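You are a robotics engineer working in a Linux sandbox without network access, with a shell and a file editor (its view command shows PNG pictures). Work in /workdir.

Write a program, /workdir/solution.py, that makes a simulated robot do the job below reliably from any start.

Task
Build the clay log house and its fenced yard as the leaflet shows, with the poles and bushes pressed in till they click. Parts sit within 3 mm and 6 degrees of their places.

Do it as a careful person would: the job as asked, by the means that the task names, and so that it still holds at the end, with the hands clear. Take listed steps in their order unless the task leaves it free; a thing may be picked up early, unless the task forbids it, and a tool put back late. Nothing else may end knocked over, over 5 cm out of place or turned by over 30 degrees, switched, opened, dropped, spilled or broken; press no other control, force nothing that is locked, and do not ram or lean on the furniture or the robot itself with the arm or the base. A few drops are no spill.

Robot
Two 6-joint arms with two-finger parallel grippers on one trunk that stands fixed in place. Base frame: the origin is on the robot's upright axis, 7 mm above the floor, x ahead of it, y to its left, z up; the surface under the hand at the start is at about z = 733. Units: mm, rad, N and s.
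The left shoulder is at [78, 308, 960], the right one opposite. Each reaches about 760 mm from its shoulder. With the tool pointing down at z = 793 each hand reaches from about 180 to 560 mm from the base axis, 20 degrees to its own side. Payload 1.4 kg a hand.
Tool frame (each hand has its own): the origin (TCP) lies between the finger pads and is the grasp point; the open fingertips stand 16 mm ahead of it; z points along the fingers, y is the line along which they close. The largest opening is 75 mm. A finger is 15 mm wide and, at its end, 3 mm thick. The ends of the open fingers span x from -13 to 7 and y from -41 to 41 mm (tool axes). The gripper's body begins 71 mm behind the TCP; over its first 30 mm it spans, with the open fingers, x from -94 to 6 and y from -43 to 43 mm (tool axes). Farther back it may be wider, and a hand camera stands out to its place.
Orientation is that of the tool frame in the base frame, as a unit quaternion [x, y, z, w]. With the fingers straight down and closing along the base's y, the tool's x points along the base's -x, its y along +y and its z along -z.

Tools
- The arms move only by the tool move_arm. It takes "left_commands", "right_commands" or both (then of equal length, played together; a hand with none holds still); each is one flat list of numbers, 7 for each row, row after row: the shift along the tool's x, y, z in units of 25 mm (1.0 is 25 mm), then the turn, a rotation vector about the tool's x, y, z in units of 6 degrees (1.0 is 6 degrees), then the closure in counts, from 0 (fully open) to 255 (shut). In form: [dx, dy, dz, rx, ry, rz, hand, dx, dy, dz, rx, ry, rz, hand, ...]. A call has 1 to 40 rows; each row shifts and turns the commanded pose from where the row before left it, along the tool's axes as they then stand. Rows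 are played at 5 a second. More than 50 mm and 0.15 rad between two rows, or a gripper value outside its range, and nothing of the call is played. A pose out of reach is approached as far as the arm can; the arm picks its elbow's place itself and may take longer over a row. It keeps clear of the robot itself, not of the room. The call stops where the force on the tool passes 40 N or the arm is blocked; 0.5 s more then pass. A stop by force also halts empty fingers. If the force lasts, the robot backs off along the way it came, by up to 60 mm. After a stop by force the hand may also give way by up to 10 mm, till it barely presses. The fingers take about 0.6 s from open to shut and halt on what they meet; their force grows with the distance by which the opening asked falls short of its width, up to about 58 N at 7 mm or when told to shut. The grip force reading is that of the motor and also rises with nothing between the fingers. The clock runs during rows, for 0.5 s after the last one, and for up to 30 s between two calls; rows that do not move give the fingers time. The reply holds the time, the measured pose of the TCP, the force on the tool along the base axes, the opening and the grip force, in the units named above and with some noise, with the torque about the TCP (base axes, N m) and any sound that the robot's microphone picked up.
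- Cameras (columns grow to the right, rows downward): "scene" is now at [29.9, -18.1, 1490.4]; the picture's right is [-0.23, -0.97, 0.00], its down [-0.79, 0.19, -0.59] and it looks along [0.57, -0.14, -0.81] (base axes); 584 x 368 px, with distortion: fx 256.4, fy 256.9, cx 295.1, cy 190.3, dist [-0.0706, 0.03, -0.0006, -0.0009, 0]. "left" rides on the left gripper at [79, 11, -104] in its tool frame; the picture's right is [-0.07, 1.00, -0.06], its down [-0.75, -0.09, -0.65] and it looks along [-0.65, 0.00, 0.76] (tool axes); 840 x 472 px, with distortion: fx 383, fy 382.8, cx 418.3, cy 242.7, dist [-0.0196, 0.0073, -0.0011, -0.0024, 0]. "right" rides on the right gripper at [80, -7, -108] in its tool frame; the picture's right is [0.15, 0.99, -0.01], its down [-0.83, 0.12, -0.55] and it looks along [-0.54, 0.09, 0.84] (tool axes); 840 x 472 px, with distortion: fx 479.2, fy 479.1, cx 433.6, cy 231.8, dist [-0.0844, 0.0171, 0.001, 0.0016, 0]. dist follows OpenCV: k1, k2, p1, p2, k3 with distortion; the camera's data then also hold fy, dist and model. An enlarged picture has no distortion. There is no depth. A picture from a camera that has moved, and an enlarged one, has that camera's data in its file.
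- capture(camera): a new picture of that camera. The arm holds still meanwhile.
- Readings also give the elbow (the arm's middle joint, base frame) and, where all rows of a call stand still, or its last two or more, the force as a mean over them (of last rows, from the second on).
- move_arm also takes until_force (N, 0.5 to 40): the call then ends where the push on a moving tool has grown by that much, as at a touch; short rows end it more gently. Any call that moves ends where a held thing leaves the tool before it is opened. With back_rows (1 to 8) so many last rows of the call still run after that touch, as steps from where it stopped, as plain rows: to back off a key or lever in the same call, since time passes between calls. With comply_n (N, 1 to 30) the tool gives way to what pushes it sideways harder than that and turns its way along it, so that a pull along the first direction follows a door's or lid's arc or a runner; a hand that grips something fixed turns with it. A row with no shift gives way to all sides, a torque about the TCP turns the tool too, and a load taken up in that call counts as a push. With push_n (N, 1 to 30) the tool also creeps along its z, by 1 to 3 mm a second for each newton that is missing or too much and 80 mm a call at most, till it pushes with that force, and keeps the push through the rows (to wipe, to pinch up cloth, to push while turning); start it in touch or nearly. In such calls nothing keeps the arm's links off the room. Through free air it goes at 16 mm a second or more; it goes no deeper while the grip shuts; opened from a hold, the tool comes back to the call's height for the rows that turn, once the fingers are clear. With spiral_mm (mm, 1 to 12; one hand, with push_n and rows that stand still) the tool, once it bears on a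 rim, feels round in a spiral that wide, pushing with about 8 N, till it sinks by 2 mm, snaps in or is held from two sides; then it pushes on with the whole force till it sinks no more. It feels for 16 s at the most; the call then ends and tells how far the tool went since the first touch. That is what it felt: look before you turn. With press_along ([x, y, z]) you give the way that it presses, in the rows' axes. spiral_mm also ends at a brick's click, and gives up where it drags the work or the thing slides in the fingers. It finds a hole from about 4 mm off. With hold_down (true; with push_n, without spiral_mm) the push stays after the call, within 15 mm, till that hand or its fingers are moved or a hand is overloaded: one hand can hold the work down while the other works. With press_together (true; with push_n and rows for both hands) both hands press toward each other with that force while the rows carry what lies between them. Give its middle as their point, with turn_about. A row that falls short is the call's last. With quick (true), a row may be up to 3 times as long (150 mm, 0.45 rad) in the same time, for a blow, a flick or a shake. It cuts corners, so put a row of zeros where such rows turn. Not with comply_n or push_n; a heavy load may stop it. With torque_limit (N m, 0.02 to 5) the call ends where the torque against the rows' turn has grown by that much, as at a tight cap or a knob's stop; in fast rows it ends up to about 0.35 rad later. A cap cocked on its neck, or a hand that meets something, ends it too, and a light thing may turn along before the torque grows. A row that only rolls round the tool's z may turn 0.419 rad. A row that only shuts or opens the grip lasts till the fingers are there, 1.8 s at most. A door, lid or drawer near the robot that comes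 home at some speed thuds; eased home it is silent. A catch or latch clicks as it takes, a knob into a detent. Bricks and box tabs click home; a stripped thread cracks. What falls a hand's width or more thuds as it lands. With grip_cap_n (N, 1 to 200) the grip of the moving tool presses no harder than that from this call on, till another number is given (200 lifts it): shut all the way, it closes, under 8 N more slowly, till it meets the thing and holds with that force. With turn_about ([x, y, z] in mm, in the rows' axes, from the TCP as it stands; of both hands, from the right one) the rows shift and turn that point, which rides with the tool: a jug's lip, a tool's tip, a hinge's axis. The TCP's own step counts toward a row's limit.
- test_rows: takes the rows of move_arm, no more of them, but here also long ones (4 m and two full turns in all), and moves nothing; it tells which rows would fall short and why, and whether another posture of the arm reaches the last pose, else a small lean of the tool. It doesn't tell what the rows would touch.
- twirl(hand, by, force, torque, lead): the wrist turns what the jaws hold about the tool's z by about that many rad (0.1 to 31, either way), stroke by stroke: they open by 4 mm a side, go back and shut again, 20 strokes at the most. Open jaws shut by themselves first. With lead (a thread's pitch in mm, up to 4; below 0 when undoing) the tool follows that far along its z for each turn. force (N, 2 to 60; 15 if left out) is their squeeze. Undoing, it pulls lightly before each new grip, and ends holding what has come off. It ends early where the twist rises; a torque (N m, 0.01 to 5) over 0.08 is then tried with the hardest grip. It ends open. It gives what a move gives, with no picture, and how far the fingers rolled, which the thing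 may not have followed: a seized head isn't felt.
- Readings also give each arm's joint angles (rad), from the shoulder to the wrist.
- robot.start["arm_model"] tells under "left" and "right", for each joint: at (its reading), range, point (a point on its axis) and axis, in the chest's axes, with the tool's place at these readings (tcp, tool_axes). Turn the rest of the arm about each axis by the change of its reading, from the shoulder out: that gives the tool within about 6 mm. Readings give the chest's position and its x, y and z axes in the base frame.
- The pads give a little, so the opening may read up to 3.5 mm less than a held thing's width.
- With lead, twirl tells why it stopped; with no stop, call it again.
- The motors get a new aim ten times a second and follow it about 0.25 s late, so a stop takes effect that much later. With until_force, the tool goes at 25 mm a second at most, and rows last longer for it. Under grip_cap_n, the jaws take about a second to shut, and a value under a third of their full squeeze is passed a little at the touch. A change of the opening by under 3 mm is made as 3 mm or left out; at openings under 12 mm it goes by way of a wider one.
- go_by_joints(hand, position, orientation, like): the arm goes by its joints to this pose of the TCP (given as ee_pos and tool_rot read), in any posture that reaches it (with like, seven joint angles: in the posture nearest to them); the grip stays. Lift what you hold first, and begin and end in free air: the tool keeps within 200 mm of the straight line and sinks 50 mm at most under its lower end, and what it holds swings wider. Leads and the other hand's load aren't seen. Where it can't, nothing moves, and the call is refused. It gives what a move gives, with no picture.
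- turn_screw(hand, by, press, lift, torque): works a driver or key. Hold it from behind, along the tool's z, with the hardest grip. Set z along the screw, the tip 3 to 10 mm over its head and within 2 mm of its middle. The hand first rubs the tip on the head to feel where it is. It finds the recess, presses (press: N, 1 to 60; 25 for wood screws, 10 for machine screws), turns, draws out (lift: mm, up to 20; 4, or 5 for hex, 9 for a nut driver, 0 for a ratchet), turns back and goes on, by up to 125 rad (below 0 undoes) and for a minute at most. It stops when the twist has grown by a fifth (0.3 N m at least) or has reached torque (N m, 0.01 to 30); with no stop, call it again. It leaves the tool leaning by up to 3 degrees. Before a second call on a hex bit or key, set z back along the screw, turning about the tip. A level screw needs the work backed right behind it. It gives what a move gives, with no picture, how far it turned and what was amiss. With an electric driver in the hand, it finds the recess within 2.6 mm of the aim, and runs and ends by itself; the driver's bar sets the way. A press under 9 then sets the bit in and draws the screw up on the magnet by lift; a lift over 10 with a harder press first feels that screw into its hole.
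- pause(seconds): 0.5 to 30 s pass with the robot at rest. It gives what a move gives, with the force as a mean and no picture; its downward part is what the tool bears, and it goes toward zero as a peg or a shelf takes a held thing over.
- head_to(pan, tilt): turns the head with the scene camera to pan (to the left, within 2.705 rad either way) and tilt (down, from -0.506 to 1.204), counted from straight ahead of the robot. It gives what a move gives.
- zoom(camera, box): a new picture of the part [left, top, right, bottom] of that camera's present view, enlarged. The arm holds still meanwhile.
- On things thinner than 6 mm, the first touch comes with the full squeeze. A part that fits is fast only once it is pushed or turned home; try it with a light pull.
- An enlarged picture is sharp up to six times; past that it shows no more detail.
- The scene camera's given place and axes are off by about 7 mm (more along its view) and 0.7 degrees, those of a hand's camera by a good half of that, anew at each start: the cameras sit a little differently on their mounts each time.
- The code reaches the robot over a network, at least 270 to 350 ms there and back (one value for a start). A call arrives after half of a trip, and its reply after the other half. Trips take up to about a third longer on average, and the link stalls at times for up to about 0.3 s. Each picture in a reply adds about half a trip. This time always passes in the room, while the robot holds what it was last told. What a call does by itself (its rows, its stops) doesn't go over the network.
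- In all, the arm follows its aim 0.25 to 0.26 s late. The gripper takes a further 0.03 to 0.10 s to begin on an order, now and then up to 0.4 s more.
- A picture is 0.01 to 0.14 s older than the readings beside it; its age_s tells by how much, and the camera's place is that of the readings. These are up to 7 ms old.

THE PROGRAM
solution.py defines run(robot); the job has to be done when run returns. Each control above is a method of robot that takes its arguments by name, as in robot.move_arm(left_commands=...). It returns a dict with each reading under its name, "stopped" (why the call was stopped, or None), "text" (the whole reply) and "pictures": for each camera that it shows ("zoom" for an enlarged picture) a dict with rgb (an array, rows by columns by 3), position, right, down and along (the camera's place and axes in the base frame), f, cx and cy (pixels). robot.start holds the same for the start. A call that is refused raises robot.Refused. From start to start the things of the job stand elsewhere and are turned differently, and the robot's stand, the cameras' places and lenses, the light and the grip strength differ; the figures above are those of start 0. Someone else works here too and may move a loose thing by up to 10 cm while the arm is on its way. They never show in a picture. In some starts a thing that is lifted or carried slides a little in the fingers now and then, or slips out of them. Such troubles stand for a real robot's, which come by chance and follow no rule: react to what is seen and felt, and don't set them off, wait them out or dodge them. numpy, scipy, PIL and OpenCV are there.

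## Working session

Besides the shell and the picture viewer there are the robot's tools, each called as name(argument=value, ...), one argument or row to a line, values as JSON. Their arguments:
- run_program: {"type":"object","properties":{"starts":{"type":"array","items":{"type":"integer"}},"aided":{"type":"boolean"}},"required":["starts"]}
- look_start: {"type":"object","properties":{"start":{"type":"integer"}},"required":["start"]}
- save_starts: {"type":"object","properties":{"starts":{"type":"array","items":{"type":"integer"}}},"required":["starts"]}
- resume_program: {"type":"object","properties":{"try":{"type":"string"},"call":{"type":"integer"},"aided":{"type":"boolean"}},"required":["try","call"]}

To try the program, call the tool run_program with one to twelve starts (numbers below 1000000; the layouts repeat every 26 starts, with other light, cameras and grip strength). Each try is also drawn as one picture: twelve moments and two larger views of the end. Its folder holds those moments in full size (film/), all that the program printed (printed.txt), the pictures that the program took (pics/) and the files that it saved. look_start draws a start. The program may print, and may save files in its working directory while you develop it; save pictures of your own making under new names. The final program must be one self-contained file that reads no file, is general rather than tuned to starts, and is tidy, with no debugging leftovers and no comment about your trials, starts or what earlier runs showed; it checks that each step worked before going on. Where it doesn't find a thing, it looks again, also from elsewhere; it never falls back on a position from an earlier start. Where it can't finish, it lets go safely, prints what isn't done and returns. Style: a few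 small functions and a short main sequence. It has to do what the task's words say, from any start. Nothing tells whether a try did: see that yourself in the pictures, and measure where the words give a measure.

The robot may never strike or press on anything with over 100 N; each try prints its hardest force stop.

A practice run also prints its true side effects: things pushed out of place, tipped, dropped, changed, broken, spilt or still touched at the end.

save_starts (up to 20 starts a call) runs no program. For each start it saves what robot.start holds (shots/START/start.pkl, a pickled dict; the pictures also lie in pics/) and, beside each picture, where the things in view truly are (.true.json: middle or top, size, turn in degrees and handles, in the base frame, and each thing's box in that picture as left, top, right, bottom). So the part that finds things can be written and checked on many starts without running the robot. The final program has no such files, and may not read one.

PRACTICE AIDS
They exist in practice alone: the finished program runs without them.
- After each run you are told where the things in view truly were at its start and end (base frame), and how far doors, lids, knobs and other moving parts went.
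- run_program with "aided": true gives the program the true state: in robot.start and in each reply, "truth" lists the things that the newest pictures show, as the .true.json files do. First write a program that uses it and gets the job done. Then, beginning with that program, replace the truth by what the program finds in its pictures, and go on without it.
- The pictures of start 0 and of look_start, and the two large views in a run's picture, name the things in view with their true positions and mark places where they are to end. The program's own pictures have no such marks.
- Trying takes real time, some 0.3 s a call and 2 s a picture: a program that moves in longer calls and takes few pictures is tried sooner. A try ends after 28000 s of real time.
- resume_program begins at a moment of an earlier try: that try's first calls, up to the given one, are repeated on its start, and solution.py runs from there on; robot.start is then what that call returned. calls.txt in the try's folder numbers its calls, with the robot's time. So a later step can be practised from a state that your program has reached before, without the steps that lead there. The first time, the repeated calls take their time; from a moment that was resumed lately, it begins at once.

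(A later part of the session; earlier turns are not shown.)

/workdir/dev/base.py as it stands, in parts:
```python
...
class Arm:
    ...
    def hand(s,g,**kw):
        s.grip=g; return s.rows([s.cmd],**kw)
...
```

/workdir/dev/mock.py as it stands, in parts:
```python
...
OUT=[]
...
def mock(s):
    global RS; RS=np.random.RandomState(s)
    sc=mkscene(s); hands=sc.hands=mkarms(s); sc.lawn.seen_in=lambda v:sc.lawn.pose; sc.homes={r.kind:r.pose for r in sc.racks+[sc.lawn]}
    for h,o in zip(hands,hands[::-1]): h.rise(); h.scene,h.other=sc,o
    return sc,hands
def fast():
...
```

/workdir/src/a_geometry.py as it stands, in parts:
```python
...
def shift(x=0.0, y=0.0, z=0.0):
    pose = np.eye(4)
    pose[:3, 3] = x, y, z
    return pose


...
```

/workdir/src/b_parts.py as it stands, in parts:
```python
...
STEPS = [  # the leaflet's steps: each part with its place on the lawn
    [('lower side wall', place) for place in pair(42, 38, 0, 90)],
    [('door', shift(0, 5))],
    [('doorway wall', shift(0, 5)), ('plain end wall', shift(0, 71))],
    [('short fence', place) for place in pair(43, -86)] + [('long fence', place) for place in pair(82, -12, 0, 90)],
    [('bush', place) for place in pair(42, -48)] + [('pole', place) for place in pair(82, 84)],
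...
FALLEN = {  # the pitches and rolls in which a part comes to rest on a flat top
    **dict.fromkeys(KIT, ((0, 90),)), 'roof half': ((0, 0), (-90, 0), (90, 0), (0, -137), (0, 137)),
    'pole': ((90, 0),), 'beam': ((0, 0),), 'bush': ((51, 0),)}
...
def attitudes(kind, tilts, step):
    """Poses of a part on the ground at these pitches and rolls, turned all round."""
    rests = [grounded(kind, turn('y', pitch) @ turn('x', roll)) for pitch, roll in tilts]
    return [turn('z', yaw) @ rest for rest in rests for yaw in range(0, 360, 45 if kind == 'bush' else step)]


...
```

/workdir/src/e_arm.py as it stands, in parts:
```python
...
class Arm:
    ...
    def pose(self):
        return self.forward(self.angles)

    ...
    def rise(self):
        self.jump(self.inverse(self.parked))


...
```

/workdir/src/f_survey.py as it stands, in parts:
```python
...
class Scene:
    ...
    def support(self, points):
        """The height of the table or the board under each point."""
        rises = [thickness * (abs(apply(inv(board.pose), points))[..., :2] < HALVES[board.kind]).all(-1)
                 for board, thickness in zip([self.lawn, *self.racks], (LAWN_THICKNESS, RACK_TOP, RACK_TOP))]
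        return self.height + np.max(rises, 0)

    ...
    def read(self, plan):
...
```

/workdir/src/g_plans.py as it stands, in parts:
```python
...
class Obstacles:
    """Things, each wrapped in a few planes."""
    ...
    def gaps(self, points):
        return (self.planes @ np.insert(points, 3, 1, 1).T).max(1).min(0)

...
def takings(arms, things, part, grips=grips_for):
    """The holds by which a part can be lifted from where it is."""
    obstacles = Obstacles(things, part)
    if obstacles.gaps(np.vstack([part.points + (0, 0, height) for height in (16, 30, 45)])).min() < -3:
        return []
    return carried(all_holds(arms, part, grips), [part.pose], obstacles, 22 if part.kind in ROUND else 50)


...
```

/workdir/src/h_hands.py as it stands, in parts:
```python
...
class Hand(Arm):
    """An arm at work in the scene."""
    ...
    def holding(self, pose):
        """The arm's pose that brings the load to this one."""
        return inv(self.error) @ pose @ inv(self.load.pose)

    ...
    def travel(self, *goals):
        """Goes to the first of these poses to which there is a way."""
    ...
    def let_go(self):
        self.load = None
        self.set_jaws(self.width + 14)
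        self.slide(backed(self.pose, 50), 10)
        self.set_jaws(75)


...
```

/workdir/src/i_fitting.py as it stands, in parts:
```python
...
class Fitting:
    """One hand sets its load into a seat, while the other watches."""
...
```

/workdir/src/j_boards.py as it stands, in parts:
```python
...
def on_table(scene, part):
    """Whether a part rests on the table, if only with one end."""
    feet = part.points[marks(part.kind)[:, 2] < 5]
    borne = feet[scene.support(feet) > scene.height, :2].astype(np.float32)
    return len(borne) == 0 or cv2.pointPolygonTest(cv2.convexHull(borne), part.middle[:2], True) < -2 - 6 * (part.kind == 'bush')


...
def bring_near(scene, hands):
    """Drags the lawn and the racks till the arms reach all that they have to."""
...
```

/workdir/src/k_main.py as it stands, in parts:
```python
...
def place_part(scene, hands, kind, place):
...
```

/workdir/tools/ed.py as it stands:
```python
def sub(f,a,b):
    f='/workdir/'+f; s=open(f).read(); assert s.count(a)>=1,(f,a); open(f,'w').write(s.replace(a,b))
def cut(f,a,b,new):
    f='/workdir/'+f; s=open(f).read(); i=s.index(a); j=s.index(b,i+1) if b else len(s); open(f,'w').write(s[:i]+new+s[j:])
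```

```bash
cd /workdir && cat > /tmp/e.py <<'E'
exec(open('/workdir/tools/ed.py').read())
sub('src/j_boards.py',"    return len(borne) == 0 or cv2.point","    if len(borne) in (0, len(feet)):\n        return len(borne) == 0\n    return cv2.point")
E
python3 /tmp/e.py; cat > dev/t21.py <<'E'
# mock: a part has fallen; can it be brought to its seat?
exec(open('/workdir/dev/mock.py').read())
Fitting.insert=lambda s:s.hand.travel(s.hand.holding(shift(z=60)@s.seat)); Fitting.release=lambda s:s.hand.let_go()
ALL=list(chain(*STEPS))
for s in map(int,sys.argv[1:]):
    sc,hands=mock(s); _t,_e=Hand.travel,Hand.examine; i_,r_=Fitting.insert,Fitting.release; fast(); bring_near(sc,hands); Hand.travel,Hand.examine=_t,_e; Fitting.insert,Fitting.release=i_,r_
    rs=np.random.RandomState(s)
    for kind,place in ALL:
        part=[p for p in sc.parts if p.kind==kind][0]; a,b=part.middle,(sc.lawn.pose@place)[:3,3]; ob=Obstacles(sc.things,part)
        for _ in range(500):
            rests=attitudes(kind,FALLEN[kind],5); xy=(a+(b-a)*rs.uniform(0,1.2)+rs.normal(0,35,3)); part.pose=shift(*xy[:2],sc.support(xy))@rests[rs.randint(len(rests))]
            if ob.gaps(part.points+(0,0,2)).min()>1 and np.ptp(sc.support(part.points))==0: break
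        part.known=1; OUT.clear(); t=time.time(); n=len(sc.built); keep=[p for p in sc.parts if p is not part]; p0=part.pose
        try: place_part(sc,hands,kind,place)
        except Trouble as e:
            OUT.append('FAIL '+str(e)+' '+'<'.join(f.name for f in traceback.extract_tb(e.__traceback__)[:0:-1]))
            if part in sc.parts: OUT.append(f'takings {Counter(h.arm.name for h in takings(hands,sc.things,part,any_grips))}')
            sc.parts=keep; sc.built.append((kind,place))
            for h in hands: h.load=None; h.opening=h.width=75; h.rise()
        print(s,kind,xy[:2].round(),round(sc.support(xy)-sc.height),p0[2,:3].round(1),' '.join(OUT),f'{time.time()-t:.0f}s',flush=True)
E
export OMP_NUM_THREADS=1 OPENBLAS_NUM_THREADS=1; (timeout 560 python3 dev/t21.py 0 1 2 > /tmp/s0.txt 2>&1 & timeout 560 python3 dev/t21.py 3 4 5 > /tmp/s1.txt 2>&1; wait); cat /tmp/s0.txt /tmp/s1.txt
```

```text
0 lower side wall [ 477. -148.] 0 [0. 1. 0.]  0s
0 lower side wall [412. -41.] 18 [0. 1. 0.] pass:left 3s
0 door [409.  -0.] 18 [0. 1. 0.] FAIL no door can be brought to its place next_move<<lambda><fetch<place_part takings Counter({'right': 3, 'left': 2}) 18s
0 doorway wall [297. 331.] 0 [0. 1. 0.] pass:left 1s
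0 plain end wall [ 482. -198.] 0 [0. 1. 0.] pass:right FAIL the right arm finds no clear way travel<park<take<fitting_hold<place_part 2s
0 short fence [515. 173.] 14 [0. 1. 0.]  0s
0 short fence [502.  75.] 0 [0. 1. 0.] FAIL no short fence can be brought to its place next_move<<lambda><fetch<place_part takings Counter({'left': 2}) 20s
0 long fence [316.  65.] 18 [0. 1. 0.]  0s
0 long fence [ 331. -104.] 0 [0. 1. 0.] pass:right FAIL the right arm finds no clear way travel<park<take<fitting_hold<place_part 3s
0 bush [295.  19.] 18 [-0.8  0.   0.6]  1s
0 bush [282. -16.] 18 [-0.8  0.   0.6] lay:bush[336,-135] 5s
0 pole [567. 200.] 14 [-1.  0.  0.]  0s
0 pole [543. 117.] 14 [-1.  0.  0.] pass:left FAIL the left arm finds no clear way travel<park<take<fitting_hold<place_part 8s
0 window wall [ 432. -175.] 0 [0. 1. 0.]  0s
0 window wall [ 406. -176.] 0 [0. 1. 0.] pass:right 2s
0 gable [ 422. -302.] 14 [0. 1. 0.]  1s
0 gable [ 463. -303.] 14 [0. 1. 0.] pass:right 3s
0 beam [ 329. -195.] 0 [0. 0. 1.]  0s
0 roof half [465. 205.] 14 [ 0.   0.7 -0.7]  1s
0 roof half [437. 212.] 14 [-1.  0.  0.] pass:left pass:right 29s
1 lower side wall [417. 122.] 0 [0. 1. 0.]  0s
1 lower side wall [391. -75.] 18 [0. 1. 0.] pass:left 3s
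1 door [410.  91.] 0 [0. 1. 0.] FAIL no door can be brought to its place next_move<<lambda><fetch<place_part takings Counter({'left': 7, 'right': 2}) 18s
1 doorway wall [431. 358.] 14 [0. 1. 0.] pass:left 1s
1 plain end wall [450. 124.] 0 [0. 1. 0.] pass:left 2s
1 short fence [ 380. -231.] 14 [0. 1. 0.]  0s
1 short fence [ 394. -238.] 14 [0. 1. 0.] pass:right 1s
1 long fence [ 387. -215.] 14 [0. 1. 0.] lay:roof[480,-360] 2s
1 long fence [ 433. -226.] 14 [0. 1. 0.] pass:right 1s
1 bush [ 245. -266.] 0 [-0.8  0.   0.6] lay:bush[247,-295] 4s
1 bush [348. -14.] 18 [-0.8  0.   0.6] FAIL no bush can be brought to its place next_move<<lambda><fetch<place_part takings Counter() 1s
1 pole [ 383. -219.] 14 [-1.  0.  0.]  1s
1 pole [490. -93.] 0 [-1.  0.  0.] pass:right 6s
1 window wall [431. 158.] 0 [0. 1. 0.]  0s
1 window wall [401. 139.] 0 [0. 1. 0.] pass:left 2s
1 gable [510. 244.] 14 [0. 1. 0.]  0s
1 gable [471. 116.] 0 [0. 1. 0.] pass:left 2s
1 beam [ 453. -210.] 14 [0. 0. 1.]  0s
1 roof half [ 379. -501.] 0 [ 0.   0.7 -0.7]  1s
1 roof half [ 354. -246.] 14 [ 0.   0.7 -0.7] FAIL no roof half can be brought to its place next_move<<lambda><fetch<place_part takings Counter({'right': 32, 'left': 2}) 23s
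2 lower side wall [292.  16.] 18 [0. 1. 0.]  0s
2 lower side wall [375.  12.] 18 [0. 1. 0.] pass:left 3s
2 door [ 439. -280.] 14 [0. 1. 0.] FAIL no door can be brought to its place next_move<<lambda><fetch<place_part takings Counter({'right': 6}) 18s
2 doorway wall [335. -79.] 18 [0. 1. 0.] pass:left FAIL the left arm finds no clear way travel<park<take<fitting_hold<place_part 2s
2 plain end wall [394. 139.] 0 [0. 1. 0.] pass:left FAIL the left arm finds no clear way travel<park<take<fitting_hold<place_part 2s
2 short fence [218. -47.] 0 [0. 1. 0.]  0s
2 short fence [316. -48.] 18 [0. 1. 0.] pass:left pass:right FAIL the right arm finds no clear way travel<park<take<fitting_hold<place_part 25s
2 long fence [294. -49.] 18 [0. 1. 0.]  0s
2 long fence [358. -65.] 18 [0. 1. 0.] pass:left 1s
2 bush [ 263. -240.] 0 [-0.8  0.   0.6]  1s
2 bush [ 347. -161.] 0 [-0.8  0.   0.6]  1s
2 pole [ 357. -164.] 0 [-1.  0.  0.]  1s
2 pole [447. 166.] 0 [-1.  0.  0.] pass:left FAIL the left arm finds no clear way travel<park<take<fitting_hold<place_part 5s
2 window wall [416. 248.] 14 [0. 1. 0.]  0s
2 window wall [383. 128.] 0 [0. 1. 0.] pass:left 3s
2 gable [547. 278.] 14 [0. 1. 0.]  0s
2 gable [416. 134.] 0 [0. 1. 0.] pass:left FAIL the right arm finds no clear way travel<examine<fitting_hold<place_part 37s
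2 beam [ 327. -226.] 0 [0. 0. 1.]  0s
2 roof half [ 521. -246.] 14 [1. 0. 0.]  1s
2 roof half [365. 117.] 0 [-1.  0.  0.] FAIL no roof half can be brought to its place next_move<<lambda><fetch<place_part takings Counter({'left': 8, 'right': 4}) 22s
3 lower side wall [381. 211.] 0 [0. 1. 0.]  0s
3 lower side wall [387. 138.] 0 [0. 1. 0.] pass:left 2s
3 door [ 387. -327.] 14 [0. 1. 0.] FAIL no door can be brought to its place next_move<<lambda><fetch<place_part takings Counter({'right': 23}) 18s
3 doorway wall [378. 228.] 0 [0. 1. 0.] pass:left 2s
3 plain end wall [449. 356.] 14 [0. 1. 0.] pass:left FAIL the left arm finds no clear way travel<park<take<fitting_hold<place_part 2s
3 short fence [ 236. -100.] 0 [0. 1. 0.]  0s
3 short fence [307. -77.] 18 [0. 1. 0.] pass:right FAIL the right arm finds no clear way travel<park<take<fitting_hold<place_part 2s
3 long fence [ 432. -258.] 14 [0. 1. 0.]  0s
3 long fence [ 367. -296.] 14 [0. 1. 0.] pass:right 2s
3 bush [ 296. -156.] 0 [-0.8  0.   0.6]  1s
3 bush [214. -90.] 0 [-0.8  0.   0.6] lay:bush[428,-210] 8s
3 pole [447. -46.] 18 [-1.  0.  0.]  1s
3 pole [410. -91.] 18 [-1.  0.  0.] FAIL no pole can be brought to its place next_move<<lambda><fetch<place_part takings Counter() 2s
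3 window wall [533. 261.] 0 [0. 1. 0.]  0s
3 window wall [459. 129.] 0 [0. 1. 0.] pass:left 3s
3 gable [377. 223.] 0 [0. 1. 0.]  0s
3 gable [406. 172.] 0 [0. 1. 0.] pass:left 3s
3 beam [ 403. -191.] 14 [0. 0. 1.]  0s
3 roof half [ 476. -224.] 14 [-1.  0.  0.]  1s
3 roof half [ 447. -225.] 14 [ 0.   0.7 -0.7] FAIL no roof half can be brought to its place next_move<<lambda><fetch<place_part takings Counter({'right': 30}) 24s
4 lower side wall [419.  21.] 18 [0. 1. 0.]  0s
4 lower side wall [342.  34.] 18 [0. 1. 0.] pass:right 3s
4 door [352. 202.] 0 [0. 1. 0.] FAIL no door can be brought to its place next_move<<lambda><fetch<place_part takings Counter({'left': 38, 'right': 4}) 18s
4 doorway wall [354. 220.] 0 [0. 1. 0.] pass:left FAIL the left arm finds no clear way travel<park<take<fitting_hold<place_part 1s
4 plain end wall [ 418. -140.] 14 [0. 1. 0.] pass:right 2s
4 short fence [441. 183.] 0 [0. 1. 0.]  0s
4 short fence [414. 186.] 0 [0. 1. 0.] pass:left pass:right 18s
4 long fence [486. 360.] 14 [0. 1. 0.]  0s
4 long fence [357. 217.] 0 [0. 1. 0.] pass:left 1s
4 bush [ 421. -125.] 14 [-0.8  0.   0.6]  1s
4 bush [406. -92.] 14 [-0.8  0.   0.6]  1s
4 pole [430.  -7.] 18 [-1.  0.  0.]  0s
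4 pole [406. -59.] 18 [-1.  0.  0.] FAIL no pole can be brought to its place next_move<<lambda><fetch<place_part takings Counter() 2s
4 window wall [ 420. -230.] 14 [0. 1. 0.]  0s
4 window wall [ 383. -171.] 14 [0. 1. 0.] pass:right 2s
4 gable [ 349. -241.] 14 [0. 1. 0.]  0s
4 gable [ 392. -126.] 14 [0. 1. 0.] pass:right pass:left 32s
4 beam [292. 184.] 0 [0. 0. 1.]  0s
4 roof half [402. 194.] 0 [ 0.  -0.7 -0.7]  1s
4 roof half [483. 158.] 0 [-1.  0.  0.] pass:left 1s
5 lower side wall [501. 235.] 14 [0. 1. 0.]  0s
5 lower side wall [337.  55.] 18 [0. 1. 0.] pass:left 2s
5 door [312.   2.] 18 [0. 1. 0.] FAIL no door can be brought to its place next_move<<lambda><fetch<place_part takings Counter({'left': 9, 'right': 8}) 18s
5 doorway wall [377.   8.] 18 [0. 1. 0.] FAIL no doorway wall can be brought to its place next_move<<lambda><fetch<place_part takings Counter() 0s
5 plain end wall [448. 203.] 14 [0. 1. 0.] pass:left FAIL the left arm finds no clear way travel<park<take<fitting_hold<place_part 2s
5 short fence [395.  43.] 18 [0. 1. 0.]  0s
5 short fence [376.  20.] 18 [0. 1. 0.] FAIL no short fence can be brought to its place next_move<<lambda><fetch<place_part takings Counter({'left': 15, 'right': 8}) 16s
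5 long fence [ 488. -255.] 14 [0. 1. 0.]  0s
5 long fence [352.  24.] 18 [0. 1. 0.] pass:left 2s
5 bush [ 433. -330.] 14 [-0.8  0.   0.6]  1s
5 bush [ 318. -252.] 0 [-0.8  0.   0.6] lay:bush[315,-263] 3s
5 pole [ 445. -247.] 14 [-1.  0.  0.]  1s
5 pole [ 383. -158.] 0 [-1.  0.  0.] pass:right 9s
5 window wall [463. 237.] 14 [0. 1. 0.]  0s
5 window wall [479. 175.] 14 [0. 1. 0.] pass:left 2s
5 gable [461. 189.] 14 [0. 1. 0.]  0s
5 gable [474.  98.] 0 [0. 1. 0.] FAIL no gable can be brought to its place next_move<<lambda><fetch<place_part takings Counter() 0s
5 beam [ 485. -359.] 14 [0. 0. 1.]  0s
5 roof half [ 534. -239.] 14 [0. 0. 1.]  1s
5 roof half [ 439. -281.] 14 [-1.  0.  0.] FAIL no roof half can be brought to its place next_move<<lambda><fetch<place_part takings Counter({'right': 24, 'left': 2}) 23s
```

```bash
cd /workdir && ls && wc -l src/*.py && cat mk.sh && cat src/a_geometry.py src/b_parts.py
```

```text
dev
mk.sh
pics
runs
shots
solution.py
src
start0
tools
v
    85 src/a_geometry.py
   174 src/b_parts.py
   250 src/c_views.py
   154 src/d_outlines.py
   275 src/e_arm.py
   199 src/f_survey.py
   341 src/g_plans.py
   268 src/h_hands.py
   127 src/i_fitting.py
   138 src/j_boards.py
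   160 src/k_main.py
  2171 total
#!/bin/bash
# mk.sh [run call]
cd /workdir; cat src/*.py ${MAIN:-} dev/dbg.py > solution.py
if [ -n "$1" ]; then echo "RESUME=('$1',$2)" >> solution.py; else echo "RESUME=None" >> solution.py; fi
python3 -c "compile(open('solution.py').read(),'s','exec')"
"""Builds the clay log house and its fenced yard, in the leaflet's order.

The head camera finds the lawn and the parts. The lawn's speckles then serve as the target that calibrates both
arms and that ties each close picture to the work. One hand carries a part, the other watches it from the side.
Lengths are in mm, joint angles in rad, other angles in degrees. Poses are 4 x 4 matrices.
"""
from collections import Counter, namedtuple
from contextlib import suppress
from functools import cached_property, lru_cache
from itertools import chain, permutations, product

import cv2
import numpy as np
from numpy.linalg import inv, norm
from scipy.optimize import least_squares
from scipy.spatial.transform import Rotation


class Trouble(Exception):
    """A step did not work out."""


class Lost(Trouble):
    """Something is not where it was thought to be."""


class Stuck(Trouble):
    """The arms have no way to do a step."""


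# ---------------------------------------------------------------- poses

def shift(x=0.0, y=0.0, z=0.0):
    pose = np.eye(4)
    pose[:3, 3] = x, y, z
    return pose


def turn(axis, degrees):
    i, j = {'x': (1, 2), 'y': (2, 0), 'z': (0, 1)}[axis]
    pose, angle = np.eye(4), np.radians(degrees)
    pose[i, i] = pose[j, j] = np.cos(angle)
    pose[j, i], pose[i, j] = np.sin(angle), -np.sin(angle)
    return pose


def twist(vector):
    """The pose that a shift and a rotation vector stand for."""
    pose = shift(*vector[:3])
    pose[:3, :3] = cv2.Rodrigues(np.radians(vector[3:6]))[0]
    return pose


def untwist(pose):
    return np.r_[pose[:3, 3], np.degrees(Rotation.from_matrix(pose[:3, :3]).as_rotvec())]


def apply(pose, points):
    return np.asarray(points, float) @ pose[:3, :3].T + pose[:3, 3]


def nudged(pose, vector):
    """The pose, shifted and turned about its own origin along the outer axes."""
    return shift(*pose[:3, 3]) @ twist(vector) @ shift(*-pose[:3, 3]) @ pose


def difference(pose, other):
    """The nudge that takes other to pose."""
    return np.r_[pose[:3, 3] - other[:3, 3], untwist(pose @ inv(other))[3:]]


def heading(vector):
    return np.degrees(np.arctan2(vector[1], vector[0]))


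def upright(pose):
    return shift(*pose[:3, 3]) @ turn('z', heading(pose[:, 0]))


def unit(vectors):
    return vectors / np.maximum(norm(vectors, axis=-1, keepdims=True), 1e-9)


DOWN = turn('y', 180)


# ---------------------------------------------------------------- the parts
# A shape is a list of convex pieces, each given by its corner points. A part's x runs along it, its y through it
# and its z upward, from the middle of the face on which it sits.

def rod(start, end, radius, cap, flat=1.0):
    """A bar along x or z with rounded ends; flat narrows it across y."""
    start, end = np.array(start, float), np.array(end, float)
    along, angles = unit(end - start), np.radians(np.arange(0, 360, 22.5))
    ring = radius * (np.outer(np.cos(angles), (0, 1, 0)) + flat * np.outer(np.sin(angles), np.cross(along, (0, 1, 0))))
    return np.vstack([tip + sign * along * cap * inset + ring * (1 - cap / radius * lack)
                      for tip, sign in ((start, 1), (end, -1)) for inset, lack in ((0, 0.8), (0.3, 0.27), (0.85, 0))])


def block(xs, ys, zs):
    return np.array(list(product(xs, ys, zs)), float)


def prism(outline, half):
    return np.array([(x, y, z) for x, z in outline for y in (-half, half)], float)


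def logs(start, end, *courses):
    return [rod((start, 0, 9 * k + 4.5), (end, 0, 9 * k + 4.5), 5.5, 3.8, 0.85) for k in courses]


def peg(x, length):
    return rod((x, 0, -length), (x, 0, 2), 3, 1.8)


def fence(half, pickets):
    return ([rod((x, 0, 0), (x, 0, 31), 4.5, 3) for x in (-half, half)]
            + [rod((x, 0, 3.5), (x, 0, 27.5), 3.2, 2.8) for x in pickets]
            + [rod((-half, 0, z), (half, 0, z), 1.8, 1) for z in (10.5, 21.5)])


def gable_top():
    return ([prism([(side * 52, 27), (side * 5.5, 62.5), (side * 5.5, 27)], 5.1) for side in (-1, 1)]
            + [block((-6, 6), (-5, 5), (27, 56))])


def roof_slopes():
    outline = np.array([(60.6, 0), (63, 3.3), (0, 51), (0, 45.7)])
    return [prism(outline * (side, 1), 25)[:, [1, 0, 2]] for side in (-1, 1)]


def roof_moss():
    outline = np.array([(59, 6), (60.5, 8), (5, 49.5), (5, 46.5)])
    verges = [prism(outline * (side, 1), 2.5)[:, [1, 0, 2]] + (22.5, 0, 0) for side in (-1, 1)]
    return [np.vstack([block((-25, 25), (-6, 6), (48, 60)), block((-23, 23), (-4, 4), (62.3,))]), *verges]


def directions(count):
    """Unit vectors, spread evenly from straight up to straight down."""
    up, around = np.linspace(1, -1, count), 2.39996 * np.arange(count)
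    return np.c_[np.sqrt(1 - up ** 2) * np.cos(around), np.sqrt(1 - up ** 2) * np.sin(around), up]


def patch(x, y, half_x, half_y):
    return block((x - half_x, x + half_x), (y - half_y, y + half_y), (RACK_TOP,))


RACK_TOP, LAWN_THICKNESS = 14, 18
HALVES = {'lawn': (95, 100), 'wall rack': (140, 120), 'yard rack': (140, 120)}
BALL_MIDDLE = shift(z=10.8)
BALL_LYING = shift(z=12) @ turn('y', 51) @ inv(BALL_MIDDLE)
ROSES = np.array([apply(turn('z', 30 * k) @ turn('y', slope), (0, 0, 11.38))
                  for k, slope in enumerate([0] + [47.3, 88.6] * 6)])
SLOTS = list(product((-68, 68), (-87, -29, 29, 87)))
WALLS = ('lower side wall', 'window wall', 'plain end wall', 'doorway wall', 'gable')
SHAPES = {  # pieces by their stuff; later ones show in front of earlier ones
    'lower side wall': {'clay': logs(-43, 43, 0, 1, 2) + logs(-27, 27, 3)},
    'window wall': {'clay': logs(-43, 43, 0, 1) + logs(-27, 27, 2)},
    'plain end wall': {'clay': logs(-36, 36, 0, 1, 2) + logs(-52, 52, 3)},
    'doorway wall': {'clay': logs(-36, -11, 0, 1, 2) + logs(11, 36, 0, 1, 2) + logs(-52, 52, 3)},
    'gable': {'clay': logs(-36, 36, 0, 1) + logs(-52, 52, 2) + gable_top()},
    'door': {'dark': [block((-10, 10), (-3, 3), (-8, 26))]},
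    'short fence': {'wood': [peg(-19, 8), peg(19, 8)], 'fence': fence(19, [0])},
    'long fence': {'wood': [peg(-36, 8), peg(36, 8)], 'fence': fence(36, [-12, 12])},
    'pole': {'wood': [peg(0, 7)], 'dark': [rod((0, 0, 0), (0, 0, 42), 6, 2.5), rod((0, 0, 40), (0, 0, 60), 6, 4)],
             'fence': [rod((0, 0, 41.5), (0, 0, 48.5), 6.7, 1)]},
    'bush': {'wood': [peg(0, 7)], 'roses': [apply(BALL_MIDDLE, 11.7 * directions(200))]},
    'beam': {'wood': [rod((-47.5, 0, 5), (47.5, 0, 5), 5, 1)]},
    'roof half': {'tile': roof_slopes(), 'moss': roof_moss()},
    'wall rack': {'wood': [patch(0, 0, 140, 120)], 'dark': [patch(x, y, 53, 6.2) for x, y in SLOTS]},
    'yard rack': {'wood': [patch(0, 0, 140, 120)],
                  'dark': [patch(78.5, -37.5, 49, 3), patch(25.5, -91.5, 3, 3), patch(90.5, -91.5, 3, 3)]},
    'lawn': {'moss': [block((-95, 95), (-100, 100), (-LAWN_THICKNESS, 0))]},
    'dowel': {'wood': [rod((0, 0, 0), (0, 0, 60), 2, 2)]},
    'table': {'wood': [block((0, 1000), (-900, 900), (-300, 0))]},
    'trunk': {'dark': [block((-100, 165), (-415, 415), (868, 897))]},
    'neck': {'dark': [block((-100, 60), (-70, 70), (897, 1500))]},
    'room wall': {'paint': [block((-700, 700), (0, 500), (-500, 900))]},
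}
TONES = {  # least and most redness and brightness, beside the lawn's
    'clay': ((0.7, -0.35), (1.3, 0)), 'fence': ((0.55, -0.2), (1.1, 0.3)), 'dark': ((0.45, -0.6), (1, -0.15)),
    'wood': ((0.35, -0.05), (0.75, 0.3)), 'tile': ((0.45, -0.3), (1, 0.1)), 'moss': ((-0.2, -0.2), (0.15, 0.1)),
    'roses': ((0, -0.2), (1.1, 0.15))}
SEATS = {  # where parts stand in the racks
    'wall rack': [(WALLS, shift(x, y, 5)) for x, y in SLOTS],
    'yard rack': [((kind,), shift(x, y, RACK_TOP)) for kind, xs, y in (
        ('long fence', (-85, 20), 15.5), ('door', (108,), 15.5), ('short fence', (-102, -24.5), -39),
        ('pole', (-99, -44), -91.5)) for x in xs],
}


def pair(x, y, z=0, yaw=0):
    return [shift(side * x, y, z) @ turn('z', yaw) for side in (-1, 1)]


STEPS = [  # the leaflet's steps: each part with its place on the lawn
    [('lower side wall', place) for place in pair(42, 38, 0, 90)],
    [('door', shift(0, 5))],
    [('doorway wall', shift(0, 5)), ('plain end wall', shift(0, 71))],
    [('short fence', place) for place in pair(43, -86)] + [('long fence', place) for place in pair(82, -12, 0, 90)],
    [('bush', place) for place in pair(42, -48)] + [('pole', place) for place in pair(82, 84)],
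    [('window wall', place) for place in pair(42, 38, 36, 90)],
    [('gable', shift(0, y, 36)) for y in (5, 71)],
    [('beam', shift(0, 38, 92) @ turn('z', 90))],
    [('roof half', shift(0, 38 + side * 26, 57) @ turn('z', side * 90)) for side in (-1, 1)],
]
KIT = [kind for step in STEPS for kind, _ in step]
STANDING = {  # what stays up on a flat top, with the turns in which to look for it
    'roof half': range(0, 360, 8), **dict.fromkeys(WALLS, range(0, 180, 4)), 'beam': range(0, 180, 3), 'bush': [0]}
FALLEN = {  # the pitches and rolls in which a part comes to rest on a flat top
    **dict.fromkeys(KIT, ((0, 90),)), 'roof half': ((0, 0), (-90, 0), (90, 0), (0, -137), (0, 137)),
    'pole': ((90, 0),), 'beam': ((0, 0),), 'bush': ((51, 0),)}


def pieces_of(kind, pose):
    return [apply(pose, piece) for pieces in SHAPES[kind].values() for piece in pieces]


@lru_cache(None)
def marks(kind):
    """Points spread over a part."""
    points = np.hstack([np.linspace(piece, piece.mean(0), 6) for piece in pieces_of(kind, np.eye(4))]).reshape(-1, 3)
    chosen, distances = [], 1000 - points[:, 2]
    while distances.max() > 9:
        chosen.append(points[distances.argmax()])
        distances = np.minimum(distances, norm(points - chosen[-1], axis=1))
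    return np.array(chosen)


def grounded(kind, pose):
    """The pose, shifted so that the part touches the ground with its middle over the origin."""
    return shift(*-apply(pose, marks(kind).mean(0))[:2], -np.vstack(pieces_of(kind, pose))[:, 2].min()) @ pose


def attitudes(kind, tilts, step):
    """Poses of a part on the ground at these pitches and rolls, turned all round."""
    rests = [grounded(kind, turn('y', pitch) @ turn('x', roll)) for pitch, roll in tilts]
    return [turn('z', yaw) @ rest for rest in rests for yaw in range(0, 360, 45 if kind == 'bush' else step)]


class Thing:
    def __init__(self, kind, pose):
        self.kind, self.pose = kind, pose

    @property
    def pieces(self):
        return pieces_of(self.kind, self.pose)

    @property
    def points(self):
        return apply(self.pose, marks(self.kind))

    @property
    def middle(self):
        return self.points.mean(0)


def all_pieces(things):
    return [piece for thing in things for piece in thing.pieces]
```

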